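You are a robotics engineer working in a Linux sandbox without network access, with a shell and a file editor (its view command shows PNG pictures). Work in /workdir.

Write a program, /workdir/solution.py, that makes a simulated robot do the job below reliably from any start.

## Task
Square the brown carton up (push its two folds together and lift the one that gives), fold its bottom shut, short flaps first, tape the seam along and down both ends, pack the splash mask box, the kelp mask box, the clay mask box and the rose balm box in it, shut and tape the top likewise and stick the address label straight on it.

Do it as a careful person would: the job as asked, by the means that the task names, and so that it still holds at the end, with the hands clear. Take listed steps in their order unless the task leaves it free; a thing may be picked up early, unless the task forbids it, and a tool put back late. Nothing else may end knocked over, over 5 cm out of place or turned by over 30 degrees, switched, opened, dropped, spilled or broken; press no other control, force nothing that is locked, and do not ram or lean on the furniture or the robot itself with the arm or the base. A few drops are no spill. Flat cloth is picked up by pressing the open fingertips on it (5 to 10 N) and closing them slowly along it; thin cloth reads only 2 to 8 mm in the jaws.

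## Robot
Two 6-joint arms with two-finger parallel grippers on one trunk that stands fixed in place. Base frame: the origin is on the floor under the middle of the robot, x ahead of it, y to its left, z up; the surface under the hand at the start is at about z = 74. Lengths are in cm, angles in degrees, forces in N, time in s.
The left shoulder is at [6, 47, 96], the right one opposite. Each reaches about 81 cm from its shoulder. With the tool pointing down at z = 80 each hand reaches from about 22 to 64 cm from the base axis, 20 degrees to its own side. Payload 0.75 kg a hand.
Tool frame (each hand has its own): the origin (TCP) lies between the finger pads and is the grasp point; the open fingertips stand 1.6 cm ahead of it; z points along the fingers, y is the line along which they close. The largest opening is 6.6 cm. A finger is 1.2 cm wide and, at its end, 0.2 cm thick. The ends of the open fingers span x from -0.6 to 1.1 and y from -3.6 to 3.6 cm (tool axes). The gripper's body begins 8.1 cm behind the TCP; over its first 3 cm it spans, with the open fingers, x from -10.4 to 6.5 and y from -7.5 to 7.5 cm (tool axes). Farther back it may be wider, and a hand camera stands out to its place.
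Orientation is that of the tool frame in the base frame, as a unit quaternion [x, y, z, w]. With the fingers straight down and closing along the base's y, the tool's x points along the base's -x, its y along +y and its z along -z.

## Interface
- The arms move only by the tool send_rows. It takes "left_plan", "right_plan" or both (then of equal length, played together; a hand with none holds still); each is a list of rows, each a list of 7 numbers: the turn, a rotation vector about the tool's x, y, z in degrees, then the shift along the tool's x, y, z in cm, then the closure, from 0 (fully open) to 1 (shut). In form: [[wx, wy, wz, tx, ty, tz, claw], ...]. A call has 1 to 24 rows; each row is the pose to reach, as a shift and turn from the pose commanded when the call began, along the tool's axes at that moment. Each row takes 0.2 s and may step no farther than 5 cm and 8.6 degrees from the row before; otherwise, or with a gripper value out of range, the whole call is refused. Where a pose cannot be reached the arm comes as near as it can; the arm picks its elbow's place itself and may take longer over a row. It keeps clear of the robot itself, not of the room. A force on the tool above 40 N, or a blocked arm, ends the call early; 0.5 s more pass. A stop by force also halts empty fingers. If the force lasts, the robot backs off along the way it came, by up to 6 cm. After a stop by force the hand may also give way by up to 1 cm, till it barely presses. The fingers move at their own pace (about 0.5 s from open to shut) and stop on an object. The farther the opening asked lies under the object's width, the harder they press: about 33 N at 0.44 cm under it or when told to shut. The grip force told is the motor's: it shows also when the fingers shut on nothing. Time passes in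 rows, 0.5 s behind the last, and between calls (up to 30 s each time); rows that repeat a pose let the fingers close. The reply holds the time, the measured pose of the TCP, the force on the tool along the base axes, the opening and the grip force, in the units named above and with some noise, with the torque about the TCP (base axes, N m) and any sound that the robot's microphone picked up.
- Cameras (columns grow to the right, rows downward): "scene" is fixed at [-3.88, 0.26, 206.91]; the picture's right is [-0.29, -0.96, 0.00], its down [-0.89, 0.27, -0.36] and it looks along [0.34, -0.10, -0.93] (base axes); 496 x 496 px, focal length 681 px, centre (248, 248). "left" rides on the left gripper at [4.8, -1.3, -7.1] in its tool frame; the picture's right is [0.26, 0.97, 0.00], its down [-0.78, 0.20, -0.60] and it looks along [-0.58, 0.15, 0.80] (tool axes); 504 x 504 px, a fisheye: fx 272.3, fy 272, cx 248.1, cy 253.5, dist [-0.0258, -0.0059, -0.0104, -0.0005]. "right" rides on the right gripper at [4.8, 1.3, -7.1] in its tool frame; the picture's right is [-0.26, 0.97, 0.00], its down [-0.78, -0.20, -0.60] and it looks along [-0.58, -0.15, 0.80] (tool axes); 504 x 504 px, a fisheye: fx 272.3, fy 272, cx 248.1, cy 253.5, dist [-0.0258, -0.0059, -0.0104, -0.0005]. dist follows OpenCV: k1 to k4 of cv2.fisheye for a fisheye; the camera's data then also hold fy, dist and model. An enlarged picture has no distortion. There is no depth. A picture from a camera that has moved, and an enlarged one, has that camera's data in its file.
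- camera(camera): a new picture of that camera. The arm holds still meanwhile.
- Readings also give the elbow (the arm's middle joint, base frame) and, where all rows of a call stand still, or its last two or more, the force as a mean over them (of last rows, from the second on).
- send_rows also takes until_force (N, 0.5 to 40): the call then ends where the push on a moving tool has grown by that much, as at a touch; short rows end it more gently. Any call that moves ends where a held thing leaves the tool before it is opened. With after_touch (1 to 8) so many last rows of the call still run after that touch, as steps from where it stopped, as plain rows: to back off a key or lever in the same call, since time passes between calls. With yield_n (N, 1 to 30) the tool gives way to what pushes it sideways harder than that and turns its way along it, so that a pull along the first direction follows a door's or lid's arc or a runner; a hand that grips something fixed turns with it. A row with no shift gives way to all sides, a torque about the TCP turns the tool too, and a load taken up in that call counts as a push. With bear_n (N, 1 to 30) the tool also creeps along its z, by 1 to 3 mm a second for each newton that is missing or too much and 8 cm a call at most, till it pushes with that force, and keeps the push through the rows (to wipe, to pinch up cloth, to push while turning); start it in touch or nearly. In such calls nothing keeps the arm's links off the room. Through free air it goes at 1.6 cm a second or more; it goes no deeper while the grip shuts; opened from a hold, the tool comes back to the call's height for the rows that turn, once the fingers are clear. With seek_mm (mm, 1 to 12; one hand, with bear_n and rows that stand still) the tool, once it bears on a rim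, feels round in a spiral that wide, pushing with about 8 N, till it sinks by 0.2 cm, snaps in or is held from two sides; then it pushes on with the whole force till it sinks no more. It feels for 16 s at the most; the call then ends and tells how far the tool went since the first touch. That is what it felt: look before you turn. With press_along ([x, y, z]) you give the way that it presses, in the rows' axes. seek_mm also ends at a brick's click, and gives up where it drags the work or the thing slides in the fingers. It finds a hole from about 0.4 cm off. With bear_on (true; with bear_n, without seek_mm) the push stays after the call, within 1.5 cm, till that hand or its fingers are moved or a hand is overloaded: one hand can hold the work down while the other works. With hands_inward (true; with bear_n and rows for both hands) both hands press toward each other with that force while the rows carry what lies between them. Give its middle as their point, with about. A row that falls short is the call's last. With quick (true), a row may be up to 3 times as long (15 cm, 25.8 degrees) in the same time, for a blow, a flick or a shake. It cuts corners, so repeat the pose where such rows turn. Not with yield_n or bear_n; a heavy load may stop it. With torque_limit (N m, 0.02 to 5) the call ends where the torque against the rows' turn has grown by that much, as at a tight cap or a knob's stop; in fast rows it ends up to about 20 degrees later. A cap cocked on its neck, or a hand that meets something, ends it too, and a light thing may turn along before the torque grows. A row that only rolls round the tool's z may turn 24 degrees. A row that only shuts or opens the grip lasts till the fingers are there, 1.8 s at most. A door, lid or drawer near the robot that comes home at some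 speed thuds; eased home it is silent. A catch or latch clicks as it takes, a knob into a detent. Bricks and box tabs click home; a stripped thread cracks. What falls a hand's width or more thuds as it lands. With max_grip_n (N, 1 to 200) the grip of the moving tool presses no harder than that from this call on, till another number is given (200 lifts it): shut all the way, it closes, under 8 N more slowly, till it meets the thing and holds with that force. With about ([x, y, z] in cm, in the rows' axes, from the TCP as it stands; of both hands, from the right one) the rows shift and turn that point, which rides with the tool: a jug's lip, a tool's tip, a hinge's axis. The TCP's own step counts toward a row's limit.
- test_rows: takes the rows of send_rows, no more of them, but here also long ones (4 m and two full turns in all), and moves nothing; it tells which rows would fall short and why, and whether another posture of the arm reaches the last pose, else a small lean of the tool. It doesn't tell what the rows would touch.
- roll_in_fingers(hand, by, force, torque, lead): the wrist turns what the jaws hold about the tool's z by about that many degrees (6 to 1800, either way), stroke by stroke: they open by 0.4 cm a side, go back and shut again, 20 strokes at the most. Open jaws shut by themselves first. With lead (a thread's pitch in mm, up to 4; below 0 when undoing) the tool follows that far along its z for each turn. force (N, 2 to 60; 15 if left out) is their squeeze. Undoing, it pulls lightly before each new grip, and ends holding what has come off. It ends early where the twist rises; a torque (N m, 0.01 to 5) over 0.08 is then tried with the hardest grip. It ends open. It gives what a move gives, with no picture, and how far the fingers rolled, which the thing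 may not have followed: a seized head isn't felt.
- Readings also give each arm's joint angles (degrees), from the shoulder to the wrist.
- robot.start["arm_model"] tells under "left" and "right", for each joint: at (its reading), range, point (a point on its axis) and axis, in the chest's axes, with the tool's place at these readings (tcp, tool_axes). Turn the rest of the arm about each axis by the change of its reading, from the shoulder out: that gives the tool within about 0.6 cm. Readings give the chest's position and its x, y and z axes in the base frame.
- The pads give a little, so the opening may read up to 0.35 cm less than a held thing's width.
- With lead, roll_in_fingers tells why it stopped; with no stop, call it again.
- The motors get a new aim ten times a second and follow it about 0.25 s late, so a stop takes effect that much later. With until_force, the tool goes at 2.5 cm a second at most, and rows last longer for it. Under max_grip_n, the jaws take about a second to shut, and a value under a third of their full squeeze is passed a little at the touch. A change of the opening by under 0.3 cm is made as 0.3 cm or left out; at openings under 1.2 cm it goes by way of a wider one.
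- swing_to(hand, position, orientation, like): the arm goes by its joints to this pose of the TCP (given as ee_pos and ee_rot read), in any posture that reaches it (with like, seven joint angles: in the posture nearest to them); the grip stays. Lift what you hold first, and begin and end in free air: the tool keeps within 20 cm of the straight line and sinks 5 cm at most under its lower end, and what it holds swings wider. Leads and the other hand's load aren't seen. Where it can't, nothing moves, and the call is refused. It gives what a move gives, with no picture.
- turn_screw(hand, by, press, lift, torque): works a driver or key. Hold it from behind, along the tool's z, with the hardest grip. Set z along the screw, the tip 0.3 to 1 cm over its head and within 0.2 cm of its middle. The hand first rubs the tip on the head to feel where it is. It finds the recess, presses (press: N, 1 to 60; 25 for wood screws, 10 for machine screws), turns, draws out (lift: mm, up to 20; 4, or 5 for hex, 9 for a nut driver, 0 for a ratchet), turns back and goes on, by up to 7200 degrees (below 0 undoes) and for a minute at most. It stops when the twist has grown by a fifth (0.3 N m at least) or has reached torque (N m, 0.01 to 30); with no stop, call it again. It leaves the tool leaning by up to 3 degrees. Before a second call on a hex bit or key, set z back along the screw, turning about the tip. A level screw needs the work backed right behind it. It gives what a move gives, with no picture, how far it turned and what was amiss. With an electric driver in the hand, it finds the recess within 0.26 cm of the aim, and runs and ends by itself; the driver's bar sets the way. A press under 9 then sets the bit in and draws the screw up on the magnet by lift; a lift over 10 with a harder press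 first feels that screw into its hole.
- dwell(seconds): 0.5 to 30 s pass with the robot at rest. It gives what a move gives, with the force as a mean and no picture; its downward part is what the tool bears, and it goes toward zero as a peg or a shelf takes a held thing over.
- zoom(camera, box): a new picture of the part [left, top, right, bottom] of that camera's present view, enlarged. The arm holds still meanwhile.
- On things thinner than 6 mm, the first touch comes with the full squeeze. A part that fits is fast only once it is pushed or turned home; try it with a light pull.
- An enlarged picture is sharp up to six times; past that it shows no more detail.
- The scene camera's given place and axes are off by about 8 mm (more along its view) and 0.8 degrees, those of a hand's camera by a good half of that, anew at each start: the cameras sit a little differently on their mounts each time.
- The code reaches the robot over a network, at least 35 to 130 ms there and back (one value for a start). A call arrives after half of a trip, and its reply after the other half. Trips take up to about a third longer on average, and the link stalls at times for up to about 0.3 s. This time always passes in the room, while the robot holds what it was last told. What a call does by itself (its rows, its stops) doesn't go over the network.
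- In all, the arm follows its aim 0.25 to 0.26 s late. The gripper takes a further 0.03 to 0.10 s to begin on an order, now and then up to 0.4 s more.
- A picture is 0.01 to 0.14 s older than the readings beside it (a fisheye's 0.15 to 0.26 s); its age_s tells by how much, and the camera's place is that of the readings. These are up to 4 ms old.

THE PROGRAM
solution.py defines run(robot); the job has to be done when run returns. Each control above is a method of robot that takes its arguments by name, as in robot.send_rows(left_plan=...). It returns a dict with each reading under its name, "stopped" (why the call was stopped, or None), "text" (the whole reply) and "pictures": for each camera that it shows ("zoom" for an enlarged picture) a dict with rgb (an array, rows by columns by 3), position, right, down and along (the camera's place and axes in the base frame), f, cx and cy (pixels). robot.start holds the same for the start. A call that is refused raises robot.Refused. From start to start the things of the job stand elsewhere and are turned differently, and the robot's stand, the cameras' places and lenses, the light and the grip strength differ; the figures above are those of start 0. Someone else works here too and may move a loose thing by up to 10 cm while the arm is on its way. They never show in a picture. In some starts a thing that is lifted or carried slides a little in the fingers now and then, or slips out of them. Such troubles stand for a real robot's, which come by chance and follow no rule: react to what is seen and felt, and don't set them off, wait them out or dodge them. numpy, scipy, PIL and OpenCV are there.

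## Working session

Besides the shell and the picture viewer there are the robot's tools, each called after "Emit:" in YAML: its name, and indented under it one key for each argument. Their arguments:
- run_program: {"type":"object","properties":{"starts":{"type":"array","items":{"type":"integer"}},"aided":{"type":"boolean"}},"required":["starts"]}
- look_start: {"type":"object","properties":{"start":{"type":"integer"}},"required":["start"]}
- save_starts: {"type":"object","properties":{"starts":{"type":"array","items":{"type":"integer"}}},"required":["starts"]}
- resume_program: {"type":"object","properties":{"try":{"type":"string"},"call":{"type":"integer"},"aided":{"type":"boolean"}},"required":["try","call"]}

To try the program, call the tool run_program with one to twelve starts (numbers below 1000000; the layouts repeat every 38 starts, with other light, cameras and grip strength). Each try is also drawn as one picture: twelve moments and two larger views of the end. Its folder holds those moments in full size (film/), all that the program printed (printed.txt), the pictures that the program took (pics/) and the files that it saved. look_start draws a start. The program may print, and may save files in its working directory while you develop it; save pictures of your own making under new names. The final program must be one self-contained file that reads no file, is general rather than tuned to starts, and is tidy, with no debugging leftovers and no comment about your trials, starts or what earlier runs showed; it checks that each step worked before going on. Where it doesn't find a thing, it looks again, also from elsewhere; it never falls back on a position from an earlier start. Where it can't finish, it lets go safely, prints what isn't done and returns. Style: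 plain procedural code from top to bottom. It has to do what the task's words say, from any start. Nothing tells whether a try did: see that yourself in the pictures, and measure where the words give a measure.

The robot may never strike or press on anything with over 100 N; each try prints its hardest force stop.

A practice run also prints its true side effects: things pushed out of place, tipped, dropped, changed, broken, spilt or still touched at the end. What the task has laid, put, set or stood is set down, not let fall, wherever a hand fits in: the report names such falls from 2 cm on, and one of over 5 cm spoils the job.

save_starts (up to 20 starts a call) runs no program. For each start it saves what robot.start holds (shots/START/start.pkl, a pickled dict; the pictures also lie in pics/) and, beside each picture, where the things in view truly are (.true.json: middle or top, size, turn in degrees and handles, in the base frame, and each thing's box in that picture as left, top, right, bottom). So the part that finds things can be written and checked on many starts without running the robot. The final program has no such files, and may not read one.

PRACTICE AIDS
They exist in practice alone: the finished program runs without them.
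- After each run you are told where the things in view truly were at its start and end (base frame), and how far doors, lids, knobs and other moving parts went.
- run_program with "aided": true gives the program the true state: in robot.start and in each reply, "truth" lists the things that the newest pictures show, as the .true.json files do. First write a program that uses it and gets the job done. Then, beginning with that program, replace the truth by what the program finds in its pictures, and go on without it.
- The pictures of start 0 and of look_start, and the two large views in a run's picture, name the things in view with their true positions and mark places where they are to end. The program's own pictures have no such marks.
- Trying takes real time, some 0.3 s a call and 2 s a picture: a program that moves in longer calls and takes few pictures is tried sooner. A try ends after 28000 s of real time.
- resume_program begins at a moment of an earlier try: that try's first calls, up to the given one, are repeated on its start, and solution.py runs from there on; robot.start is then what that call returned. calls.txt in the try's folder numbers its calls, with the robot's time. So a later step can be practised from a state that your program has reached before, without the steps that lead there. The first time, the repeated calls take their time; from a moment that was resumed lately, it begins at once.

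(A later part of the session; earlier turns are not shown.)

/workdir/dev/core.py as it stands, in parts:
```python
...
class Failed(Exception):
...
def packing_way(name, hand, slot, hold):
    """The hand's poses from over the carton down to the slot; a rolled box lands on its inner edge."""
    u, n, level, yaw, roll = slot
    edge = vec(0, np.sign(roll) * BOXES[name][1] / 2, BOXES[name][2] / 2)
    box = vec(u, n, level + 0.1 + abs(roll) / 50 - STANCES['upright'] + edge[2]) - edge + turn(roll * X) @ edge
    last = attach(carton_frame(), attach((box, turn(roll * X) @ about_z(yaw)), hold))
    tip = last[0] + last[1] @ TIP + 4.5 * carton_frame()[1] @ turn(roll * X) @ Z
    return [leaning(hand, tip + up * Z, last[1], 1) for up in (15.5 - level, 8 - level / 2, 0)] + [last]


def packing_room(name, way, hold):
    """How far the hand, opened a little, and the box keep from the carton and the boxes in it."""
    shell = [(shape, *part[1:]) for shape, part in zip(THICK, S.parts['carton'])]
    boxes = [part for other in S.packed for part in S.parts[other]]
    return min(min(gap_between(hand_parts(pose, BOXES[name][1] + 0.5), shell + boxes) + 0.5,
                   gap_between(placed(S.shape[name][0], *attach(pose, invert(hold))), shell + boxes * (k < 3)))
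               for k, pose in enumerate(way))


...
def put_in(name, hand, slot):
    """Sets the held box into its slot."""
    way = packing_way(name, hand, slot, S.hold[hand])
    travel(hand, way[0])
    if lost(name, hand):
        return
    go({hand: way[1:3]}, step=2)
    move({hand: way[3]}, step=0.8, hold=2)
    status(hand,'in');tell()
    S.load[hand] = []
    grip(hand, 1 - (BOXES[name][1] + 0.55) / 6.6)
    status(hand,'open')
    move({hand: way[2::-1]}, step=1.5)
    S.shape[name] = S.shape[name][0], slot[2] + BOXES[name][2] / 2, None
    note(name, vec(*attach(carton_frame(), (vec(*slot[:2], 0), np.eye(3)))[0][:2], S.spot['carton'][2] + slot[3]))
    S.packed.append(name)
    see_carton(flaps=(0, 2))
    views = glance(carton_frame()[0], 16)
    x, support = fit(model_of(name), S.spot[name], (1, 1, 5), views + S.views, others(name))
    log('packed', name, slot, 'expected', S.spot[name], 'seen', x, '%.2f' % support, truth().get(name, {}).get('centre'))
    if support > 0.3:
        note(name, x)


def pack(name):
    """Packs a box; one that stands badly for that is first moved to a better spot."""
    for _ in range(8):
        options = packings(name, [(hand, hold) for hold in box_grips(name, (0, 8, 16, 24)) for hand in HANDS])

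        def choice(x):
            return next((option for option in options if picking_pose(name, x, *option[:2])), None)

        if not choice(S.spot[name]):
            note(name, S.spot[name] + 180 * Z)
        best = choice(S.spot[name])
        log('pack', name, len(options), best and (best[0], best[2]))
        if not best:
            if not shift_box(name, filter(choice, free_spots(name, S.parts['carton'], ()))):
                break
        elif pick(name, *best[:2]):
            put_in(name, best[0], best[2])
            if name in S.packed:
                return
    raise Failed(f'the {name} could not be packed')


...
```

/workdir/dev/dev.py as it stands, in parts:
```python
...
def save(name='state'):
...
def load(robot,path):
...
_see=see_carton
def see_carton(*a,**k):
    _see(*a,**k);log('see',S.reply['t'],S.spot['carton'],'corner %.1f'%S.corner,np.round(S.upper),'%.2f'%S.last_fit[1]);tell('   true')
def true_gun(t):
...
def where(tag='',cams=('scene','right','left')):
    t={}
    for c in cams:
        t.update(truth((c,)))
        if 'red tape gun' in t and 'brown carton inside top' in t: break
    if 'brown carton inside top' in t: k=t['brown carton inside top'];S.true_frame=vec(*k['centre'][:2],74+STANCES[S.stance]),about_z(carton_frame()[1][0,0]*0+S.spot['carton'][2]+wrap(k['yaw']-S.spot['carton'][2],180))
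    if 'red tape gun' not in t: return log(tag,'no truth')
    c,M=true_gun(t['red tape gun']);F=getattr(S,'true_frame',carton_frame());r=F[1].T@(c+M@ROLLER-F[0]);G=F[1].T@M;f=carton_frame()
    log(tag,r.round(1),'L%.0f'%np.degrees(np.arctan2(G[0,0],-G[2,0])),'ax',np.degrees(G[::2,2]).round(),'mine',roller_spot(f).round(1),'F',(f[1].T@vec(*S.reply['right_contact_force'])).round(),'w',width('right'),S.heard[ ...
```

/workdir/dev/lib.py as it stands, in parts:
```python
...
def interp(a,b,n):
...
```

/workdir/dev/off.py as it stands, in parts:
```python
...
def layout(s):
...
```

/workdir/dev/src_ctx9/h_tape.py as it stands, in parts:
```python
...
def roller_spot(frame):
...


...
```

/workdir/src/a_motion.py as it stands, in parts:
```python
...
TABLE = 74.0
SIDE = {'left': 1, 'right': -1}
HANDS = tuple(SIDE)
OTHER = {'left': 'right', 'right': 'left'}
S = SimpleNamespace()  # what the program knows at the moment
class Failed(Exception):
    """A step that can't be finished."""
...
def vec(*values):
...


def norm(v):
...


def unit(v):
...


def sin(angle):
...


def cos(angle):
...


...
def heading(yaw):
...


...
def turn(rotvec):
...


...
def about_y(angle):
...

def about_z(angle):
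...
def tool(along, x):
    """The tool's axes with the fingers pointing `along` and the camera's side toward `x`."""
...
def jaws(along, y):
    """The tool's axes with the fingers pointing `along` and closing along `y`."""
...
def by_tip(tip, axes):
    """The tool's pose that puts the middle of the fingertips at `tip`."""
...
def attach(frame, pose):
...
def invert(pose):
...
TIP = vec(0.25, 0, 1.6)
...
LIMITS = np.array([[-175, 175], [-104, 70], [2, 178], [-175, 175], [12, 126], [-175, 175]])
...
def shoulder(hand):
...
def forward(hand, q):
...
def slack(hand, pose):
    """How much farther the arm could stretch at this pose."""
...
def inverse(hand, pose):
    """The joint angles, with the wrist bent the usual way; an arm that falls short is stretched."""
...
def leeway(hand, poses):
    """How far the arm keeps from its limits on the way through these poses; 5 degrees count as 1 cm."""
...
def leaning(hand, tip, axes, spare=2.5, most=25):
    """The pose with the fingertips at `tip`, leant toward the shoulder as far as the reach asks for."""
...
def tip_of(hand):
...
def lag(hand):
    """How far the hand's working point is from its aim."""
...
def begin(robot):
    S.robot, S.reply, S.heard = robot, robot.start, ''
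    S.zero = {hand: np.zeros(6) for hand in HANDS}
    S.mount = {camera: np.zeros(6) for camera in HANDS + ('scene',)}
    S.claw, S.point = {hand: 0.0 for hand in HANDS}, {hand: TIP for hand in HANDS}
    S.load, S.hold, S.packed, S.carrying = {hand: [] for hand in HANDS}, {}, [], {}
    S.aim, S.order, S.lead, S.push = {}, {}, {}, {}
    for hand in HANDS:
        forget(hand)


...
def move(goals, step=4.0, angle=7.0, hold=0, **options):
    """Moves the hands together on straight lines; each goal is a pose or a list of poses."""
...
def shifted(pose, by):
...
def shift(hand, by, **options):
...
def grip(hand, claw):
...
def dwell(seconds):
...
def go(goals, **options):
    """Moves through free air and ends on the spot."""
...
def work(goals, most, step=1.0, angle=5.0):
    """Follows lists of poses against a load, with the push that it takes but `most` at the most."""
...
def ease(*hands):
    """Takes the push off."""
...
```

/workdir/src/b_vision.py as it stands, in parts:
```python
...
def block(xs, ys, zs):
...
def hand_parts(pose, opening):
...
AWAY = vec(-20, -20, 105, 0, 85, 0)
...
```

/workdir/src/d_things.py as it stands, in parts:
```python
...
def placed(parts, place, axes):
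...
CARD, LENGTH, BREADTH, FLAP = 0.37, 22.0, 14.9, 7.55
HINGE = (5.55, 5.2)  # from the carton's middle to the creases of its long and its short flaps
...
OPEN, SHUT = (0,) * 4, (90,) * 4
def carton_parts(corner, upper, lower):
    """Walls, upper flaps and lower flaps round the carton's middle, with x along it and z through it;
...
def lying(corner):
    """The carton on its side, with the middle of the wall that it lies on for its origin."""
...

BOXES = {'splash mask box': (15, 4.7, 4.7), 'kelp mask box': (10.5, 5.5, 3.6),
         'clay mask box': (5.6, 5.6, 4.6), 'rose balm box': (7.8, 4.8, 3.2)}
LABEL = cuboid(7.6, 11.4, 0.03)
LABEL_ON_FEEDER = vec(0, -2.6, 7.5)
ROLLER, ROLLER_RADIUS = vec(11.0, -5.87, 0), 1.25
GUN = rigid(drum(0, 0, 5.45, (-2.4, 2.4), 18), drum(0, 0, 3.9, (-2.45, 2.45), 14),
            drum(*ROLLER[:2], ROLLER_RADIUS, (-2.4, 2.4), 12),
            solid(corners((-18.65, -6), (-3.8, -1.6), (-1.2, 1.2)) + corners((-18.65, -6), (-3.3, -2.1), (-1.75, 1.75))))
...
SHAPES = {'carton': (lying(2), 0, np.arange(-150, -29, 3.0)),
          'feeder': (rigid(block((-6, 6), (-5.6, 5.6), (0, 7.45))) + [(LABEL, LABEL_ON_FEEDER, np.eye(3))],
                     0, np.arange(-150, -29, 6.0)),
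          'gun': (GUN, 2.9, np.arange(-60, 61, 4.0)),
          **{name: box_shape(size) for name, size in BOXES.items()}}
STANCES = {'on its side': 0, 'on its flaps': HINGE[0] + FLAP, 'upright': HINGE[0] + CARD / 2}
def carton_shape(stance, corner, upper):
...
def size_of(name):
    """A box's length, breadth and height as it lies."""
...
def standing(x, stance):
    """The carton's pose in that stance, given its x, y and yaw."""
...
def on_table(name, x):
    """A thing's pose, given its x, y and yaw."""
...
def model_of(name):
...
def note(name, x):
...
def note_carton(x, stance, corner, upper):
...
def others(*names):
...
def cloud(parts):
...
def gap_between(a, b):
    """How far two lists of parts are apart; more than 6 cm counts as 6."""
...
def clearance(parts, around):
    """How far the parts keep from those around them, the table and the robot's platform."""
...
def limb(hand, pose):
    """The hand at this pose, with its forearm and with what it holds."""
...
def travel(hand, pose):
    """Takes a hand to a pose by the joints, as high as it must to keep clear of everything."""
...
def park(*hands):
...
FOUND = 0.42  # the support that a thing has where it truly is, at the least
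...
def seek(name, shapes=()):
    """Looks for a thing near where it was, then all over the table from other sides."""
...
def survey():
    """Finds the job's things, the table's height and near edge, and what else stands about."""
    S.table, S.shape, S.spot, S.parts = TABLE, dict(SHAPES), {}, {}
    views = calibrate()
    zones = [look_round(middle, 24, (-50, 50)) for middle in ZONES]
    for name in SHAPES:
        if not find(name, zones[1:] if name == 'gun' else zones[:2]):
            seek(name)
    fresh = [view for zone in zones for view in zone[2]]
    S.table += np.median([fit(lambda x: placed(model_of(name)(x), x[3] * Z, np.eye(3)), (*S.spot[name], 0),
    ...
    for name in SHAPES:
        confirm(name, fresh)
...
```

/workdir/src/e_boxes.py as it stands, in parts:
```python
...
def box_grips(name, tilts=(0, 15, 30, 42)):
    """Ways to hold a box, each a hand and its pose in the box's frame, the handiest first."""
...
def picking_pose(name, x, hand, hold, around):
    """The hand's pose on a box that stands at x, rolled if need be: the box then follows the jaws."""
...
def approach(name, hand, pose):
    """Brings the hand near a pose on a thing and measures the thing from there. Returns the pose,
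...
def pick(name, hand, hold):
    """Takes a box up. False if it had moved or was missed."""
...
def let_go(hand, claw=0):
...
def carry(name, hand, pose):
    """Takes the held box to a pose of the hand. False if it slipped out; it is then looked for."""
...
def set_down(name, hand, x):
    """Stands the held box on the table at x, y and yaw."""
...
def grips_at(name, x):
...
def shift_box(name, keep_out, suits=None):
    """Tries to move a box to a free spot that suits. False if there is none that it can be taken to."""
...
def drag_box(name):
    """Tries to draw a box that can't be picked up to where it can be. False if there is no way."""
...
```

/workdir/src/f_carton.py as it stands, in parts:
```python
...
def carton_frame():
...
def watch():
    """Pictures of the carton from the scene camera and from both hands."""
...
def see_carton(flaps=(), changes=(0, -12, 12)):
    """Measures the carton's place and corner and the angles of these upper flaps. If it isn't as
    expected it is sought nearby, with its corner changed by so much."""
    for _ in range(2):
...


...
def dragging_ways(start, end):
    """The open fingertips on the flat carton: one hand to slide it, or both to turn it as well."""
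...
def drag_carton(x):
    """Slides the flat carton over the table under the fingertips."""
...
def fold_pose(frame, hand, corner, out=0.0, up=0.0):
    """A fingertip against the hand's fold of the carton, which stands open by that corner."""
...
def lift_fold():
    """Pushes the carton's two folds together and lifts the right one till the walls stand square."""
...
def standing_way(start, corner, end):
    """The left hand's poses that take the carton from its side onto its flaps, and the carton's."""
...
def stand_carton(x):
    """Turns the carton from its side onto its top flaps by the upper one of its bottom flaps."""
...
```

```bash
cd /workdir; cat > src/g_flaps.py <<'E'


# ---------------------------------------------------------------- folding flaps

SPIN = vec(0, 0, -9)  # how spreading its long flaps turns the carton
SPREAD = {'on its flaps': (-40, 3), 'upright': (-72, 30)}  # how far and for how many seconds


def flap_pose(frame, hand, k, angle, radius, off, tilt, flare=0, back=0):
    """The fingertips `off` outside flap k, which stands at that angle, and `back` toward the hand's
    end of the carton; the hand leans by `tilt` toward that end and by `flare` toward its side."""
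    s, inward = SIDE[hand], heading(90 + 90 * k)
    crease = HINGE[k % 2] * Z - inward * ((BREADTH, LENGTH)[k % 2] + CARD) / 2
    tip = crease + radius * (cos(angle) * Z + sin(angle) * inward) + off * (sin(angle) * Z - cos(angle) * inward)
    axes = turn(-s * flare * X) @ tool(s * sin(tilt) * X - cos(tilt) * Z, X if k == 3 else -X)
    return leaning(hand, frame[0] + frame[1] @ (tip - s * back * X), frame[1] @ axes)


def spreading_way(frame, hand):
    last = SPREAD[S.stance][0]
    arc = [(a, 6, -0.55 - max(0, 0.7 + a / 35)) for a in np.linspace(0, last, 2 - int(last / 6))]
    return [flap_pose(frame, hand, 1 + SIDE[hand], a, radius, off, 33, max(0, -a - 40) / 2, max(-0.3 + a / 12, -1.8))
            for a, radius, off in [(0, 11, -2.4), (0, 6, -2.4)] + arc]


def short_way(frame, hand):
    arc = [(a, np.interp(a, (40, 110), (5.7, 4.7)), 0.9) for a in np.linspace(0, 148, 17)]
    return [flap_pose(frame, hand, 2 + SIDE[hand], *spot, 10) for spot in [(0, 11, 3), (0, 5.7, 2.5)] + arc]


def long_way(frame, hand):
    first, lean = min(S.upper[1 + SIDE[hand]], 30), (36, 14) if hand == 'left' else (15, 27)
    arc = [(a, np.interp(a, (50, 90), (5.7, 5)), 0.45) for a in np.linspace(first, 98, 17)]
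    return [flap_pose(frame, hand, 1 + SIDE[hand], *spot, *lean) for spot in [(first, 11, 3), (first, 5.7, 2)] + arc]


def aside(hand, pose):
    return shifted(pose, 7 * unit((shoulder(hand) - pose[0]) * vec(1, 1, 0)) + Z)


def bend(ways, most, seconds):
    """Bends two opposite flaps at once, holds them so that the creases set, and lets them go."""
    for hand in HANDS:
        grip(hand, 1)
        travel(hand, aside(hand, ways[hand][0]))
    go({hand: way[:2] for hand, way in ways.items()}, step=2.5)
    done = work({hand: way[2:] + way[-1:] for hand, way in ways.items()}, most)
    status('left', 'bent'); status('right'); tell() #dev
    for left in range(seconds * done, 0, -30):
        dwell(min(left, 30))
    ease(*HANDS)
    move({hand: (way[-3:1:-2] if done else []) + [way[0], aside(hand, way[0])] for hand, way in ways.items()}, step=2.5)


def crease(flaps, way, spot, most, seconds, rest, enough):
    """Bends a pair of flaps till they rest at about that angle, `enough` at the least. Where the
    arms don't reach them, the carton is first slid to the spot."""
    for tries in range(4):
        if all((S.upper[k] - enough) * rest > 0 for k in flaps):
            return
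        if tries < 3:
            log('crease', way.__name__, ['%.1f' % leeway(hand, way(carton_frame(), hand)) for hand in HANDS]) #dev
            if min(leeway(hand, way(carton_frame(), hand)) for hand in HANDS) < 0.3:
                slide_carton(spot)
            bend({hand: way(carton_frame(), hand) for hand in HANDS}, most, seconds)
            note_carton(S.spot['carton'], S.stance, S.corner, [rest if k in flaps else S.upper[k] for k in range(4)])
            see_carton(flaps=range(4))
    raise Failed('the flaps do not stay bent')


def spread_flaps(spot):
    """Bends the long flaps outward, so that a hand fits between them."""
    last, seconds = SPREAD[S.stance]
    crease((0, 2), spreading_way, spot - SPIN, 14, seconds, 0.55 * last, 0.6 * last + 13)


def fold_flaps(spot):
    """Folds the short flaps in, then the long ones over them."""
    if min(S.upper[1], S.upper[3]) < 76 and not S.packed:
        spread_flaps(spot)
    crease((1, 3), short_way, spot, 12, 60 if S.packed else 30, 88, 76)
    crease((0, 2), long_way, spot, 14, 30, 53, 40)
E
cat > src/h_over.py <<'E'


# ---------------------------------------------------------------- the carton between both hands

SIDE_WALL, END, TOP = BREADTH / 2 + CARD, LENGTH / 2 + CARD, HINGE[0] + CARD / 2  # from its middle


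def across(poses):
    """From the right hand's fingertips to the left one's."""
    left, right = (poses[hand][0] + poses[hand][1] @ TIP for hand in HANDS)
    return left - right


def apart(poses, by, up=0):
    return {hand: shifted(poses[hand], SIDE[hand] * by * unit(across(poses)) + up * Z) for hand in HANDS}


def hug(steps, claw, force):
    """Takes the carton between the fingertips through these pairs of poses, or till it slips.
    Returns the share of the way that it went."""
    for hand in HANDS:
        grip(hand, claw)
        travel(hand, apart(steps[0], 3, 6)[hand])
    go(apart(steps[0], 2.5))
    go(apart(steps[0], 0.8), step=1)
    move(apart(steps[0], -0.4), step=0.3, hold=1)
    for k, poses in enumerate(steps):
        held = move(apart(poses, -0.4), 1.5, 6, hold=3 * (k in (0, len(steps) - 1)),
                    pushes={hand: -SIDE[hand] * force * unit(across(poses)) for hand in HANDS}) \
            and norm(tip_of('left') - tip_of('right')) > norm(across(poses)) - 2
        if k % 9 == 0 or not held or k == len(steps) - 1: log(k, 'span %.1f' % (norm(tip_of('left') - tip_of('right')) - norm(across(poses))), lag('left'), lag('right')); tell() #dev
        if not held:
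            break
    move(apart(S.aim, 0.4), hold=2, pushes={hand: 0 * Z for hand in HANDS})
    move({hand: [apart(S.aim, 2.5, up)[hand] for up in (0, 8)] for hand in HANDS}, step=2)
    return k / (len(steps) - 1)


def on_the_way(start, end):
    """Spots some 4 cm or 20 degrees apart."""
    return np.linspace(start, end, 2 + int(norm((end - start) * vec(1, 1, 0.2)) / 4))


def sliding_way(start, end):
    """Pairs of poses with the shut fingertips on two opposite walls, and the arms' room on them."""
    frames = [on_table('carton', x) for x in on_the_way(start, end)]
    around, flaps, results = others('carton', *S.packed), model_of('carton')(start)[4:8], []
    for wall in (SIDE_WALL * Y, -END * X):
        best = {}
        for hand, s in SIDE.items():
            inward = -s * unit(wall)
            ways = [[attach(frame, by_tip(s * wall + 2.5 * Z - 0.15 * inward,
                                          jaws(turn(spin * inward) @ (inward - 0.85 * Z), side * inward)))
                     for frame in frames] for spin in (0, 25, -25, 50, -50) for side in (1, -1)]
            rooms = [min(3, leeway(hand, [shifted(way[0], 8 * Z), *way, shifted(way[-1], 8 * Z)]) - 0.5,
                         *(clearance(hand_parts(shifted(pose, -2 * frames[0][1] @ inward), 0), around) for pose in way),
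                         gap_between(hand_parts(way[0], 0), flaps) + 1) for way in ways]
            best[hand] = max(zip(rooms, ways), key=lambda pair: pair[0])
        results.append(([dict(zip(HANDS, pair)) for pair in zip(*(best[hand][1] for hand in HANDS))],
                        min(best[hand][0] for hand in HANDS)))
    return max(results, key=lambda result: result[1])


def slide_carton(x):
    """Slides the standing carton to x, y and yaw, unless it is there."""
    for tries in range(4):
        start = S.spot['carton']
        if norm((x - start) * vec(1, 1, 0.4)) < 1.5 + 0.5 * tries:
            return
        steps, room = sliding_way(start, x)
        log('slide', x, 'room %.1f' % room, across(steps[0])) #dev
        if room < 0 or tries == 3:
            raise Failed('the carton can not be slid to where the arms reach it')
        note('carton', start + (x - start) * hug(steps, 1, 8))
        see_carton()


def side_poses(x, height, roll):
    """The open fingertips on the long walls, with the carton rolled over its end."""
    level, lean = about_z(x[2]), 7 * cos(roll)
    return {hand: by_tip(vec(*x[:2], S.table + height) + s * SIDE_WALL * level[:, 1],
                         level @ about_y(-roll) @ tool(vec(0, -s * cos(lean), -sin(lean)), Z))
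            for hand, s in SIDE.items()}


def overturning_way(x):
    low, last = STANCES['on its flaps'] - 1.8, STANCES['upright'] + 1.8
    return [side_poses(x, height, 0) for height in (low, low + 2, low + 7)] \
        + [side_poses(x, 24, roll) for roll in range(0, 181, 15)] \
        + [side_poses(x, height, 180) for height in (18, 12, last + 2, last + 0.7, last - 0.3)]


def turn_over():
    """Lifts the carton off its flaps, rolls it over and stands it on its bottom."""
    for _ in range(3):
        if S.stance == 'upright':
            return
        slide_carton(S.turning)
        if hug(overturning_way(S.spot['carton']), 0, 10) > 0.45:
            note_carton(S.spot['carton'], 'upright', 180 - S.corner, OPEN)
        see_carton(flaps=range(4) if S.stance == 'upright' else ())
    raise Failed('the carton slips from between the hands')
E
git mv 2>/dev/null; rm src/i_over.py src/h_tape.py
cat > src/i_tape.py <<'E'


# ---------------------------------------------------------------- the tape gun

HANDLE, HANDLE_SIZE, GUN_WEIGHT = vec(-8.6, -2.7, -0.7), 2.2, 4
WALL_WAY, TOP_WAY = END + ROLLER_RADIUS - 0.2, TOP + ROLLER_RADIUS - 0.2  # where the roller's axle goes


def gun_grip(x):
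    """The right hand's pose on the handle of the gun that lies at x, as slanted as the wrist allows."""
    for slant, skew in product(range(30, -1, -3), (0, 3, -3, 6, -6)):
        pose = attach(on_table('gun', x), (HANDLE, about_z(skew) @ about_y(-slant) @ tool(-Z, X)))
        if leeway('right', [shifted(pose, 16 * Z), pose]) > 0.5:
            return pose
    raise Failed('the tape gun is out of reach')


def held_gun(change=np.zeros(6)):
    """The gun's pose in the right hand, turned about the handle and shifted by that change."""
    place, axes = attach(pose_of('right'), invert(S.hold['right']))
    turned = axes @ turn(change[:3])
    return place + axes @ (HANDLE + change[3:]) - turned @ HANDLE, turned


def hold_gun(frame):
    S.hold['right'], S.carrying['right'] = attach(invert(frame), pose_of('right')), 'gun'
    place, axes = invert(S.hold['right'])
    S.load['right'], S.point['right'] = placed(GUN, place, axes), place + axes @ ROLLER


def take_gun():
    """Lifts the gun by its handle; its head then droops. False if it had moved or was missed."""
    park('left')
    grip('right', 0)
    if not approach('gun', 'right', shifted(gun_grip(S.spot['gun']), 3 * Z)):
        return False
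    pose = gun_grip(S.spot['gun'])
    travel('right', shifted(pose, 6 * Z))
    settle('right')
    go({'right': pose}, step=1.5)
    grip('right', 1)
    status('right', 'gripped') #dev
    if not holds('right', HANDLE_SIZE):
        grip('right', 0)
        shift('right', 10 * Z)
        return False
    hold_gun(on_table('gun', S.spot['gun']))
    S.home = S.home if S.home is not None else S.spot['gun']
    del S.parts['gun']
    move({'right': shifted(pose, 16 * Z)}, step=2, pushes={'right': GUN_WEIGHT * Z})
    hold_gun(held_gun(vec(0, 44 - np.degrees(np.arccos(-pose[1][2, 2])), 0, 0, 0, 0)))
    return True


def see_gun():
    """Measures how the gun sits in the hand."""
    views = glance(held_gun()[0], 22, *HANDS)
    x, support = max((fit(lambda x: placed(GUN, *held_gun(x)), (0, droop, 0, 0, 0, 0), (3, 4, 3, 0.4, 0.1, 0.3),
                          views, others()) for droop in range(-15, 16, 5)), key=lambda result: result[1])
    log('  gun fit', x, '%.2f' % support) #dev
    if support < 0.3:
        raise Failed('the tape gun does not sit in the hand as it should')
    hold_gun(held_gun(x))


def return_gun():
    """Lays the gun back where it was, head first; if it has slipped out it is looked for."""
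    if not holds('right', HANDLE_SIZE):
        S.spot['gun'] = vec(*held_gun()[0][:2], 0)
        let_go('right')
        return seek('gun')
    pose = gun_grip(S.home)
    travel('right', shifted(pose, 14 * Z))
    go({'right': shifted(pose, 8 * Z)})
    move({'right': pose}, step=1.2, hold=1, pushes={'right': 0 * Z})
    let_go('right')
    shift('right', 10 * Z, step=2.5)
    note('gun', S.home)
    S.home = None
    confirm('gun', glance(on_table('gun', S.spot['gun'])[0], 22, 'right'))


def gun_frame(frame, spot, lean):
    """The gun's pose with its roller at a spot of the carton; it leans forward by `lean`."""
    axes = frame[1] @ about_y(-lean) @ np.column_stack([-Z, X, -Y])
    return frame[0] + frame[1] @ spot - axes @ ROLLER, axes


def holding_pose(frame, height=0.0):
    """The left hand's open fingertips on both long flaps."""
    return by_tip(frame[0] + frame[1] @ vec(-6.5, 0, TOP + 0.5 + height), frame[1] @ tool(0.6 * X - Z, -X))


def steadying_pose(frame, height=0.0):
    """The left hand's shut fingertips on the far long flap, beside the tape."""
    return by_tip(frame[0] + frame[1] @ vec(-3, 5.6, TOP + 0.5 + height), frame[1] @ tool(vec(0.4, -1.05, -1), Y))


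def hold_flaps(frame):
    go({'left': holding_pose(frame, 5.5)})
    work({'left': [holding_pose(frame, height) for height in (4.5, 3.5, 2.5, 1.5, 0.7, 0)]}, 16)
    move({'left': holding_pose(frame)}, hold=2, pushes={'left': -16 * Z})
    status('left', 'holding'); tell() #dev
    if lag('left')[2] < -0.9:
        raise Failed('the long flaps do not shut')


def roll(frame, *steps):
    """Takes the roller through points of the seam's plane, each with the gun's lean, a push along the
    carton and one down. Returns what was heard."""
    S.heard = ''
    for x, z, lean, along, down in steps:
        S.side = np.clip(S.side + 2 * lag('right') @ frame[1][:, 1], -3, 3)
        if not move({'right': attach(gun_frame(frame, vec(x, 0, z), lean), S.hold['right'])}, step=0.8, angle=4,
                    pushes={'right': frame[1] @ vec(along, S.side, GUN_WEIGHT - down)}):
            raise Failed('the tape gun met something')
    h = S.heard; where('%.1f %.1f %d' % (x, z, lean)); S.heard = h #dev
    return S.heard


def lay_tape(frame):
    """One strip up the far end, along the seam and down the near end. True if it was heard to run off
    the roll on all three and to be cut only then."""
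    S.side = 0
    roll(frame, (WALL_WAY + 4, 0.7, -5, 0, 0))
    settle('right')
    for push in (5, 7.5):
        far = roll(frame, (WALL_WAY + 0.7, 0.7, -5, 0, 0), (WALL_WAY, 0.7, -5, -2, 0),
                   *((WALL_WAY, z, -5, -push, 0) for z in (0.7, 2.2, 4, 5.5)))
        if 'rip' in far:
            break
        roll(frame, (WALL_WAY + 1.5, 5.5, -5, 0, 0))
    first = roll(frame, (12, 6.5, -5, -4, 0), (11.5, 7.4, -5, -2, 0), (10, 7.5, -5, 0, 0), (10, TOP_WAY, -5, 0, 8),
                 *((x, TOP_WAY, -5, -2, 8) for x in (8, 5, 2, -2)))
    ease('left')
    shift('left', 5 * Z - 3 * frame[1][:, 0])
    grip('left', 1)
    move({'left': [steadying_pose(frame, 8), steadying_pose(frame, 1.5)]})
    move({'left': steadying_pose(frame)}, step=0.5, hold=2, pushes={'left': -14 * Z})
    second = roll(frame, (-4.5, TOP_WAY, 0, -1, 8), (-7, TOP_WAY, 10, -1, 7), (-9, TOP_WAY, 25, -1, 6),
                  (-10.5, TOP_WAY, 40, -1, 6), (-11.3, TOP_WAY, 44, -2, 3))
    near = roll(frame, (-12.6, 6.8, 46, -1, 0), (-13, 5.2, 48, 0, 0), (-WALL_WAY, 5, 48, 4.5, 0),
                *((-WALL_WAY, z, 48, 4.5, 1) for z in (3.5, 2, 0.7)))
    cut = roll(frame, *((-WALL_WAY, 0.7, lean, 3, 0) for lean in (40, 32, 24)),
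               (-WALL_WAY - 3, 1, 24, 0, 0), (-WALL_WAY - 7, 3, 24, 0, 0), (-WALL_WAY - 7, 12, 24, 0, 0))
    ease('left')
    shift('left', 8 * Z)
    log('heard', far, '|', first, '|', second, '|', near, '|', cut) #dev
    return all('rip' in heard for heard in (far, first, second, near)) and 'snap' not in far + first + second


def tape_seam():
    """Holds the long flaps shut and tapes them."""
    slide_carton(S.taping)
    if not any(take_gun() for _ in range(3)):
        raise Failed('the fingers miss the tape gun')
    frame = carton_frame()
    travel('right', attach(gun_frame(frame, vec(END + 8, 0, TOP + 4), -10), S.hold['right']))
    grip('left', 0)
    travel('left', holding_pose(frame, 8))
    hold_flaps(frame)
    note_carton(S.spot['carton'], S.stance, S.corner, SHUT)
    see_gun()
    laid = lay_tape(frame)
    park('left')
    return_gun()
    see_carton(flaps=(0, 2))
    if not laid or min(S.upper) < 80:
        raise Failed('the tape did not hold all the way')
    note_carton(S.spot['carton'], S.stance, S.corner, SHUT)
E
cat > src/j_pack.py <<'E'


# ---------------------------------------------------------------- packing

FLOOR = 2 * CARD
THICK = [block((-size / 2, size / 2), (-5, CARD / 2), heights)
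         for size, heights in [(LENGTH, (-5.55, 5.55)), (BREADTH, (-5.2, 5.2))] * 2
         + [(LENGTH, (0, FLAP)), (BREADTH, (0, FLAP))] * 2]  # the walls and upper flaps, thickened outward
# each box's place across the carton, the box under it and its roll on the way in
PLACES = {'splash mask box': (4.7, None, 20), 'kelp mask box': (-3.4, None, -16),
          'clay mask box': (3.95, 'splash mask box', 0), 'rose balm box': (-2.85, 'kelp mask box', 0)}


def slots(name):
    """Places for a box: along and across the carton, the height it stands at, its turn and its roll.
    Two go side by side on the floor, the others across them in the middle, where the short flaps
    don't sweep."""
    n, under, roll = PLACES[name]
    if under:
        return [(0, S.row * n, FLOOR + size_of(under)[2], 90, 0)]
    return [(u, S.row * n, FLOOR, 0, S.row * roll) for u in (0, 1.5, -1.5)]


def packing_way(frame, name, hand, slot, hold):
    """The hand's poses from over the carton down to the slot; a rolled box lands on its inner edge."""
    u, n, level, yaw, roll = slot
    edge = size_of(name) / 2 * vec(0, np.sign(roll), 1)
    box = vec(u, n, level + 0.1 + abs(roll) / 50 - STANCES['upright'] + edge[2]) - edge + turn(roll * X) @ edge
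    last = attach(frame, attach((box, turn(roll * X) @ about_z(yaw)), hold))
    tip = last[0] + last[1] @ TIP + 4.5 * frame[1] @ turn(roll * X) @ Z
    return [leaning(hand, tip + up * Z, last[1], 1) for up in (15.5 - level, 8 - level / 2, 0)] + [last]


def packing_room(carton, name, way, hold):
    """How far the hand, opened a little, and the box keep from the carton and the boxes in it."""
    shell = [(shape, *part[1:]) for shape, part in zip(THICK, carton)]
    boxes = [part for other in S.packed for part in S.parts[other]]
    return min(min(gap_between(hand_parts(pose, size_of(name)[1] + 0.5), shell + boxes) + 0.5,
                   gap_between(placed(S.shape[name][0], *attach(pose, invert(hold))), shell + boxes * (k < 3)))
               for k, pose in enumerate(way))


def packings(frame, carton, name, spare):
    """The ways to get a box in, each a hand, its hold and a slot; the best first."""
    results = []
    for hand, hold in box_grips(name, (0, 8, 16, 24)):
        ways = [(slot, packing_way(frame, name, hand, slot, hold)) for slot in slots(name)]
        rooms = [(min(0.3, packing_room(carton, name, way, hold)) - 0.01 * k, slot)
                 for k, (slot, way) in enumerate(ways) if slack(hand, way[-1]) > spare and leeway(hand, way) > 0.5]
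        if rooms and max(rooms)[0] > -0.5:
            results.append((max(rooms)[0] - 0.001 * len(results), hand, hold, max(rooms)[1]))
    return [result[1:] for result in sorted(results, key=lambda result: -result[0])]


def packing_choice(name, x, around):
    """The best way to pack a box that stands at x: its spot, turned by half a turn or not, and a packing."""
    return next(((spot, *option) for option in S.packings[name] for spot in (x, x + 180 * Z)
                 if picking_pose(name, spot, *option[:2], around)), None)


def packable(name, x):
    """Whether the box could be packed from x, once the carton stands open and the earlier boxes are in."""
    earlier = list(BOXES)[:list(BOXES).index(name)]
    return bool(packing_choice(name, x, others('carton', name, *earlier) + S.open_carton))


def put_in(name, hand, slot):
    """Sets the held box into its slot."""
    frame = carton_frame()
    way = packing_way(frame, name, hand, slot, S.hold[hand])
    if not carry(name, hand, way[0]):
        return
    go({hand: way[1:3]}, step=2)
    move({hand: way[3]}, step=0.8, hold=2)
    status(hand, 'in') #dev
    if lag(hand)[2] < -2:
        move({hand: way[2::-1]}, step=1.5)
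        raise Failed(f'the {name} does not go in')
    let_go(hand, 1 - (size_of(name)[1] + 0.55) / 6.6)
    move({hand: way[2::-1]}, step=1.5)
    S.shape[name] = S.shape[name][0], slot[2] + size_of(name)[2] / 2, None
    note(name, vec(*(frame[0] + frame[1] @ vec(*slot[:2], 0))[:2], S.spot['carton'][2] + slot[3]))
    S.packed.append(name)
    x, support = fit(model_of(name), S.spot[name], (1, 1, 5), see_carton(flaps=(0, 2)), others(name))
    log('packed', name, vec(*slot), 'expected', S.spot[name], 'seen', x, '%.2f' % support, truth().get(name, {}).get('centre')) #dev
    if support > 0.3:
        note(name, x)


def pack(name):
    """Packs a box; one that stands badly for that is first moved to a better spot."""
    for _ in range(8):
        if name in S.packed:
            return
        S.open_carton = S.parts['carton']
        S.packings[name] = packings(carton_frame(), S.open_carton, name, 0.6)
        best = packing_choice(name, S.spot[name], others(name))
        log('pack', name, len(S.packings[name]), best and (best[1], vec(*best[3]))) #dev
        if best:
            note(name, best[0])
            if pick(name, *best[1:3]):
                put_in(name, best[1], best[3])
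        elif not (shift_box(name, S.open_carton, packable) or not grips_at(name, S.spot[name]) and drag_box(name)):
            break
    if name not in S.packed:
        raise Failed(f'the {name} could not be packed')


def pack_boxes():
    """Opens the carton wide where both hands reach into it and packs the boxes."""
    if max(S.upper[0], S.upper[2]) > -15:
        slide_carton(S.packing - SPIN)
    spread_flaps(S.packing)
    for name in BOXES:
        pack(name)
    for name in BOXES:
        S.parts[name] = []
E
cat > src/k_label.py <<'E'


# ---------------------------------------------------------------- the label

PINCH = 4.3  # from the label's middle to the fingertips that hold it


def label_pose(frame, back, height, pitch, skew):
    """The left fingertips, one over the other, behind the label's middle and pitched down."""
    return by_tip(frame[0] + frame[1] @ vec(-PINCH - back, 0, height),
                  frame[1] @ about_y(pitch) @ about_z(skew) @ jaws(X, Z))


def label_on_feeder():
    return attach(on_table('feeder', S.spot['feeder']), (LABEL_ON_FEEDER, about_z(90)))


def label_on_carton():
    """The label's place: lengthwise in the middle of the top, between the seam and the far long edge."""
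    return attach(carton_frame(), (vec(0, 3.3, TOP), np.eye(3)))


def peeling_way(skew):
    """The left hand's poses to the label's free end, and from there upward till it is off the feeder."""
    return [label_pose(label_on_feeder(), *step, skew) for step in
            ((5, 9, 20), (4, 0.5, 15), (0, 0.1, 15), (-0.3, 1.5, 22), (-1.3, 4, 28), (-2.8, 7.5, 30), (-2.8, 17, 28))]


def laying_way(skew):
    """The left hand's poses that set the label's far end down first and then the rest, and that leave it."""
    return [label_pose(label_on_carton(), back, height, 32, skew) for back, height in
            ((-3, 13), (-3, 7.5), (-1.5, 5), (-0.5, 2.8), (-0.1, 1.4), (0, 1.1), (3.5, 1.1), (7, 8))]


def label_room(skew):
    peeling = peeling_way(skew)
    return min(2, leeway('left', peeling + laying_way(skew)), *(
        clearance(hand_parts(pose, 2.7), others('feeder')) for pose in peeling[:3]))


def see_label(frame, views):
    """How far the label is turned from that pose, or None if it isn't there."""
    x, support = max((fit(lambda x: [(LABEL, frame[0] + frame[1] @ vec(*x[:2], 0), frame[1] @ about_z(x[2] + 90))],
                          (along, 0, 0), (0.8, 0.8, 4), views) for along in (0, -2, 2)), key=lambda result: result[1])
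    log('label', x, '%.2f' % support) #dev
    return x[2] if support > FOUND else None


def pressing_pose(along, height=0.0):
    place, axes = label_on_carton()
    return leaning('right', place + axes @ vec(along, 0, 0.2 + height), axes @ tool(0.15 * Y - Z, -X))


def press_label(along):
    go({'right': [pressing_pose(along, 5), pressing_pose(along, 1.2)]})
    move({'right': pressing_pose(along)}, step=0.5, hold=2, pushes={'right': -8 * Z})


def rub_label(along):
    move({'right': pressing_pose(along)}, step=0.8, hold=2)
    ease('right')
    shift('right', 5 * Z)


def stick_label():
    """Peels the label off the feeder, lays it on the carton and rubs it down."""
    skew = max((0, -10, -20, -30, 10), key=label_room)
    log('skew', skew, '%.1f' % label_room(skew)) #dev
    park('right')
    grip('left', 0.6)
    travel('left', peeling_way(skew)[0])
    confirm('feeder', glance(label_on_feeder()[0], 16, 'left'))
    way = peeling_way(skew)
    go({'left': way[1]}, step=2)
    go({'left': way[2]}, step=1)
    grip('left', 1)
    move({'left': way[3:]}, step=0.8, angle=5)
    way = laying_way(skew)
    go({'left': way[0]}, step=2.5)
    move({'left': way[1:5]}, step=0.7)
    grip('right', 0.55)
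    travel('right', pressing_pose(3, 8))
    press_label(3)
    send({'left': [way[5]] * 2}, {'left': 0.78})
    move({'left': way[6]}, step=0.5)
    move({'left': way[7]}, step=1.5)
    park('left')
    rub_label(-5.4)
    press_label(0)
    rub_label(5.4)
    views = see_carton()
    turned = see_label(label_on_carton(), views)
    if turned is None or abs(turned) > 10:
        raise Failed('the label is not straight on the carton')
E
cat > src/l_plan.py <<'E'


# ---------------------------------------------------------------- planning the room

def needs(ways, cartons):
    """The room that is left, by the arms' limits and the things that must stay, when the hands go
    these ways and the carton takes up these parts; and all the space that this takes."""
    room = min([6] + [leeway(hand, way) for hand, way in ways])
    if room < 0:
        return room, []
    space = cartons + [part for hand, way in ways for pose in way for part in hand_parts(pose, 3)]
    return min(room, gap_between(space, others('carton', *BOXES))), space


def stood(x, stance, upper=OPEN):
    return placed(carton_shape(stance, 90, upper), *standing(x, stance))


def turning_needs(x):
    steps = overturning_way(x)
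    steps = [apart(steps[0], 3), *steps[::2], apart(steps[-1], 3)]
    rolling = [part for roll in (30, 60, 120, 150) for part in placed(
        carton_parts(90, SHUT, OPEN), vec(*x[:2], S.table + 24), about_z(x[2]) @ about_y(-roll))]
    return needs([(hand, [poses[hand] for poses in steps]) for hand in HANDS], stood(x, 'upright') + rolling)


def squaring_needs(x):
    frame = standing(x, 'on its side')
    ways = [('left', [fold_pose(frame, 'left', *step) for step in ((2, 2, 9), (2, 2), (86,), (86, 12, 18))]),
            ('right', [fold_pose(frame, 'right', *step) for step in ((2, 2, 9), (2, 2), (45,), (90,), (134,))])]
    way, frames = standing_way(frame, 90, standing(S.taping - SPIN, 'on its flaps'))
    return needs(ways + [('left', way)], placed(lying(2), *frame)
                 + [part for pose in frames[::2] for part in placed(carton_parts(90, OPEN, OPEN), *pose)])


def dragging_needs(start, end):
    """The flat carton is first slid and then turned."""
    legs = [(a, b) for a, b in zip((start, vec(*end[:2], start[2])), (vec(*end[:2], start[2]), end)) if norm(b - a) > 1]
    return needs([pair for leg in legs for pair in dragging_ways(*leg).items()],
                 [part for leg in legs for x in on_the_way(*leg)[1:] for part in model_of('carton')(x)])


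def squaring_spot():
    """The nearest spot to drag the flat carton to, from which the hands can square it and stand it up."""
    here = S.spot['carton']
    spots = [vec(x, y, here[2] + turned) for x in np.arange(S.near + 8, 56, 2.0) for y in np.arange(-20, 8, 2.0)
             for turned in (0, 12, -12, 24, -24, 36, -36)]
    for x in sorted(spots, key=lambda x: norm(x[:2] - here[:2]) + abs(x[2] - here[2])):
        if squaring_needs(x)[0] > 2 and dragging_needs(here, x)[0] > 0.5:
            return x
    raise Failed('there is no place to square the carton up')


def plan():
    """Chooses where the carton is taped, turned over and packed; the space for all that is kept free."""
    S.taping = vec(max(38, S.near + 10.5), -10.5, -34)
    spots = [vec(x, y, yaw) for x in np.arange(max(38, S.near + 7), 45, 1.5) for y in range(-12, -1, 2)
             for yaw in (0, 5, -5)]
    S.turning = max(spots, key=lambda x: min(2.5, turning_needs(x)[0]) - 0.02 * norm(x - vec(41, -6, 0)))
    spots = [vec(max(37, S.near + 8.5), y, -27) for y in range(-2, -11, -1)]
    S.packing = max(spots, key=lambda x: min(2, needs([], stood(x, 'upright') + stood(x - SPIN, 'upright'))[0]))
    S.open_carton = stood(S.packing, 'upright', (-42, 0, -42, 0))
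    stops = [S.taping - SPIN, S.taping + SPIN, S.turning, S.packing - SPIN, S.packing, S.taping]
    S.later = turning_needs(S.turning)[1] + hand_parts(gun_grip(S.spot['gun']), 6.6) \
        + [part for leg in zip(stops, stops[1:]) for x in on_the_way(*leg) for part in stood(x, 'upright')[:4]] \
        + [part for along, lean in ((WALL_WAY + 4, -5), (-WALL_WAY, 48), (-WALL_WAY - 5, 24))
           for part in placed(GUN, *gun_frame(standing(S.taping, 'upright'), vec(along, 0, -1), lean))]
    choices = []
    for S.row in (1, -1):
        S.packings = {name: packings(standing(S.packing, 'upright'), S.open_carton, name, 2) for name in BOXES}
        hands = [len({option[0] for option in options}) for options in S.packings.values()]
        choices.append((min(hands), sum(hands) + sum(packable(name, S.spot[name]) for name in BOXES), S.row, S.packings))
    S.row, S.packings = max(choices, key=lambda choice: choice[:3])[2:]
    log('plan F', S.turning, '%.1f' % turning_needs(S.turning)[0], 'P', S.packing, 'row', S.row, [''.join(sorted({o[0][0] for o in v})) for v in S.packings.values()]) #dev


def make_room(needed):
    """Moves the boxes out of the space that is needed now. Where it can be done they go to spots
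    that are never needed and from which they can be packed."""
    for _ in range(14):
        loose = [name for name in BOXES if name not in S.packed]
        in_way = [name for name in loose if gap_between(S.parts[name], needed) < 0.5]
        astray = in_way + [name for name in loose if name not in in_way
                           and (gap_between(S.parts[name], S.later) < 0.5 or not packable(name, S.spot[name]))]
        if any(shift_box(name, needed + S.later, packable) for name in astray) \
                or any(drag_box(name) for name in astray if not grips_at(name, S.spot[name])):
            continue
        if not in_way:
            return
        if not any(shift_box(name, keep_out) for keep_out in (needed + S.later, needed) for name in in_way):
            break
    raise Failed('there is no room to work')


# ---------------------------------------------------------------- the job

def square_carton():
    """Drags the flat carton to where both hands reach it, clears the space round it and squares it up."""
    for _ in range(8):
        here = S.spot['carton']
        if abs(S.corner - 90) < 10:
            return
        room, space = squaring_needs(here)
        log('squaring room %.1f' % room) #dev
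        if room > 0.8 or S.corner > 8:
            make_room(space + S.later)
            lift_fold()
        else:
            x = squaring_spot()
            log('squaring spot', here, x) #dev
            make_room(dragging_needs(here, x)[1])
            drag_carton(vec(*x[:2], here[2]) if norm(x[:2] - here[:2]) > 3 else x)
    raise Failed('the carton does not stay square')


def shut_bottom():
    if S.stance == 'on its side':
        stand_carton(S.taping - SPIN)
    fold_flaps(S.taping)


def free_hands():
    """Lifts both hands clear and puts down what they hold."""
    dwell(1)
    for hand in HANDS:
        forget(hand)
        if hand not in S.carrying and width(hand) < 1:
            grip(hand, 0.75)
        shift(hand, 8 * Z, step=2)
    for hand, name in list(S.carrying.items()):
        park(OTHER[hand])
        if name == 'gun':
            return_gun()
        else:
            set_down(name, hand, S.spot[name])
    park(*HANDS)


STEPS = [('find the things', survey), ('plan the room', plan), ('square the carton up', square_carton),
         ('fold its bottom shut', shut_bottom), ('tape the bottom', tape_seam), ('turn the carton over', turn_over),
         ('pack the boxes', pack_boxes), ('fold the top shut', lambda: fold_flaps(S.packing)),
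         ('tape the top', tape_seam), ('stick the label on', stick_label)]


def attempt(step):
    """Does a step, and after a mishap frees the hands, looks at the carton and tries again."""
    for tries in range(3):
        try:
            if tries and hasattr(S, 'taping'):
                see_carton(flaps=() if S.stance == 'on its side' else range(4))
            step()
            return True
        except (Failed, S.robot.Refused) as trouble:
            print(f'Trouble: {trouble}.')
            log('TROUBLE', trouble, S.reply['t']) #dev
        try:
            free_hands()
        except (Failed, S.robot.Refused) as trouble:
            print(f'Trouble in freeing the hands: {trouble}.')
            log('TROUBLE freeing', trouble, S.reply['t']) #dev
    return False


def run(robot):
    begin(robot)
    return finish(0) #dev
def finish(first, last=99): #dev
    for k, (text, step) in enumerate(STEPS):
        if not first <= k <= last: continue #dev
        log('==', k, text, S.reply['t'], 'cpu %d' % time.process_time()) #dev
        if not attempt(step):
            print('Not done: ' + ', '.join(text for text, _ in STEPS[k:]) + '.')
            return
        save(f's{k}') #dev
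    park(*HANDS)
    print('The carton is packed, taped and labelled.')
E
python3 - <<'E'
def sub(p,a,b):
    s=open(p).read();assert s.count(a)==1,(p,a,s.count(a));open(p,'w').write(s.replace(a,b))
sub('/workdir/src/a_motion.py','''    S.load, S.hold, S.packed, S.carrying = {hand: [] for hand in HANDS}, {}, [], {}
''','''    S.load, S.hold, S.packed, S.carrying, S.home = {hand: [] for hand in HANDS}, {}, [], {}, None
    S.table, S.shape, S.spot, S.parts = TABLE, dict(SHAPES), {}, {}
''')
sub('/workdir/src/d_things.py','''    S.table, S.shape, S.spot, S.parts = TABLE, dict(SHAPES), {}, {}
''','')
sub('/workdir/dev/dev.py','''    _see(*a,**k);log(''','''    v=_see(*a,**k);log(''')
sub('/workdir/dev/dev.py',''';tell('   true')''',''';tell('   true');return v''')
sub('/workdir/dev/dev.py','''roller_spot(f).round(1)''','''(f[1].T@(attach(held_gun(),(ROLLER,np.eye(3)))[0]-f[0])).round(1)''')
E
cat > dev/mock.py <<'E'
# kinematic mock: python3 dev/mock.py [-v] layouts...
exec(open('/workdir/dev/off.py').read())
import traceback,io
V='-v' in sys.argv;OUT=[];rng=np.random.default_rng(0)
def log(*a):
    t=' '.join(str(k) for k in a);OUT.append(t)
    if V: print(t,flush=True)
def status(*a):pass
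tell=where=save=dwell=status
def truth():return {}
def pose_of(h):return S.aim[h]
def joints(h):return inverse(h,S.aim[h])
def forget(h):S.push[h]=np.zeros(3)
def settle(*a,**k):pass
def width(h):
    if h in S.carrying: return 2.2 if S.carrying[h]=='gun' else size_of(S.carrying[h])[1]
    return max(6.6*(1-S.claw[h]),.3)
def holds(h,s):return True
WARN={}
def warn(kind,val):
    st=[f.name for f in traceback.extract_stack() if f.name not in('warn','send','move','go','shift','swing','work','<genexpr>','<lambda>')]
    k=(kind,st[-2]+'.'+st[-1]);WARN[k]=min(WARN.get(k,9),val)
def send(paths,claws=None,pushes=None,**o):
    S.claw.update(claws or {});st=[f.name for f in traceback.extract_stack()];n=max(map(len,paths.values()));S.reply['t']+=n*.2+.7
    for h,path in paths.items():
        q=np.array([inverse(h,p) for p in [S.aim[h]]+path])
        lw=min((q-LIMITS[:,0]).min()/5,(LIMITS[:,1]-q).min()/5,*(slack(h,p) for p in path))
        if lw<.3 and 'travel' not in st or lw<-.5: warn('reach '+h[0],lw)
        if np.abs(np.diff(q,axis=0)).max()>60: warn('flip '+h[0],0)
        if 'travel' not in st:
            skip=['carton']*(not any(k in st for k in('pick','set_down','drag_box','take_gun','return_gun')))+S.packed+['feeder']*('stick_label' in st and S.reply['t']<S.__dict__.get('tl',1e9))
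            skip+=[S.cur]*any(k in st for k in('pick','set_down','drag_box'))+['gun']*any(k in st for k in('take_gun','return_gun'))
            for k in range(len(path)-1,-1,-3):
                o_=OTHER[h];op=paths[o_][min(k,len(paths[o_])-1)] if o_ in paths else S.aim[o_];me=limb(h,path[k])
                for name,parts in list(S.parts.items())+[('arm',limb(o_,op))]:
                    if name not in skip:
                        g=gap_between(me,parts)
                        if g<0: warn('hit '+h[0]+' '+name[:6],g)
                P=cloud(me);g=np.maximum(P[:,0]-17,P[:,2]-84).min()
                if g<0: warn('platform '+h[0],g)
                if P[:,2].min()<S.table-.9: warn('table '+h[0],P[:,2].min()-S.table)
    S.aim.update({h:p[-1] for h,p in paths.items()});S.heard+='rip';return True
def glance(*a):return []
def overview(*a):return None
def confirm(name,v):S.cur=name;return True
def fit(m,x,*a,**k):return np.array(x,float),.7
def check_carton():
    for n,p in S.parts.items():
        if n!='carton' and n not in S.packed and gap_between(p,S.parts['carton'])<0.3: warn('carton on '+n[:6],gap_between(p,S.parts['carton']))
def see_carton(flaps=(),changes=()):
    st=[f.name for f in traceback.extract_stack()]
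    note('carton',S.spot['carton']+SPIN*('spread_flaps' in st and 'slide_carton' not in st)+NOISE*rng.normal(size=3)*vec(.5,.5,2)*(st[-2]!='put_in'));check_carton();watch();return []
NOISE=float(next((a[2:] for a in sys.argv if a.startswith('-n')),0))
def mock(s):
    layout(s);WARN.clear();OUT.clear()
    if s in(6,7,20,22,28,31,35):
        y=cloud(S.parts['carton'])[:,1].min();note('gun',vec(S.spot['gun'][0],y-12,12))
    S.robot=SimpleNamespace(Refused=ZeroDivisionError);S.reply={'t':0};S.heard='';S.claw={h:0 for h in HANDS};S.point={h:TIP for h in HANDS};S.carrying={};S.home=None;S.cur=None
    S.aim={h:forward(h,AWAY) for h in HANDS};S.push={h:np.zeros(3) for h in HANDS};t0=time.process_time();res='OK'
    for text,step in STEPS[1:]:
        try: step()
        except Failed as e: res=f'FAIL {text}: {e} @'+'.'.join(f.name for f in traceback.extract_tb(e.__traceback__)[-3:]);break
    n=lambda w:sum(t.startswith(w) for t in OUT)
    print(s,res,'shifts',n('shift'),'drags',n('drag '),'cdrag',n('squaring spot'),'slides',n('slide'),'cpu %d'%(time.process_time()-t0),'; '.join(f'{k[0]} {k[1]} {v:.1f}' for k,v in WARN.items()),flush=True)
    open(f'/tmp/mock{s}.txt','w').write('\n'.join(OUT)+'\n');pickle.dump({k:v for k,v in S.__dict__.items() if k!='robot'},open(f'/tmp/mock{s}.pkl','wb'))
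if __name__=='__main__':
    for s in [int(a) for a in sys.argv[1:] if a[0]!='-'] or range(38): mock(s)
E
export OMP_NUM_THREADS=1; timeout 500 python3 dev/mock.py -v 24
```

```text
plan F [39.5 -4.   0. ] 2.6 P [ 37.  -2. -27.] row 1 ['lr', 'lr', 'lr', 'lr']
squaring room -0.3
squaring spot [ 46.2  -3.3 -90. ] [ 41.   0. -90.]
shift splash mask box left [47.6 17.2 78. ] [ 35.    31.79 330.  ] lasting
squaring room 2.3
level [-0.4 -0.4] out [-1. -1.]
24 FAIL fold its bottom shut: the left hand has no free way @shut_bottom.stand_carton.travel shifts 1 drags 0 cdrag 1 slides 0 cpu 4 
```

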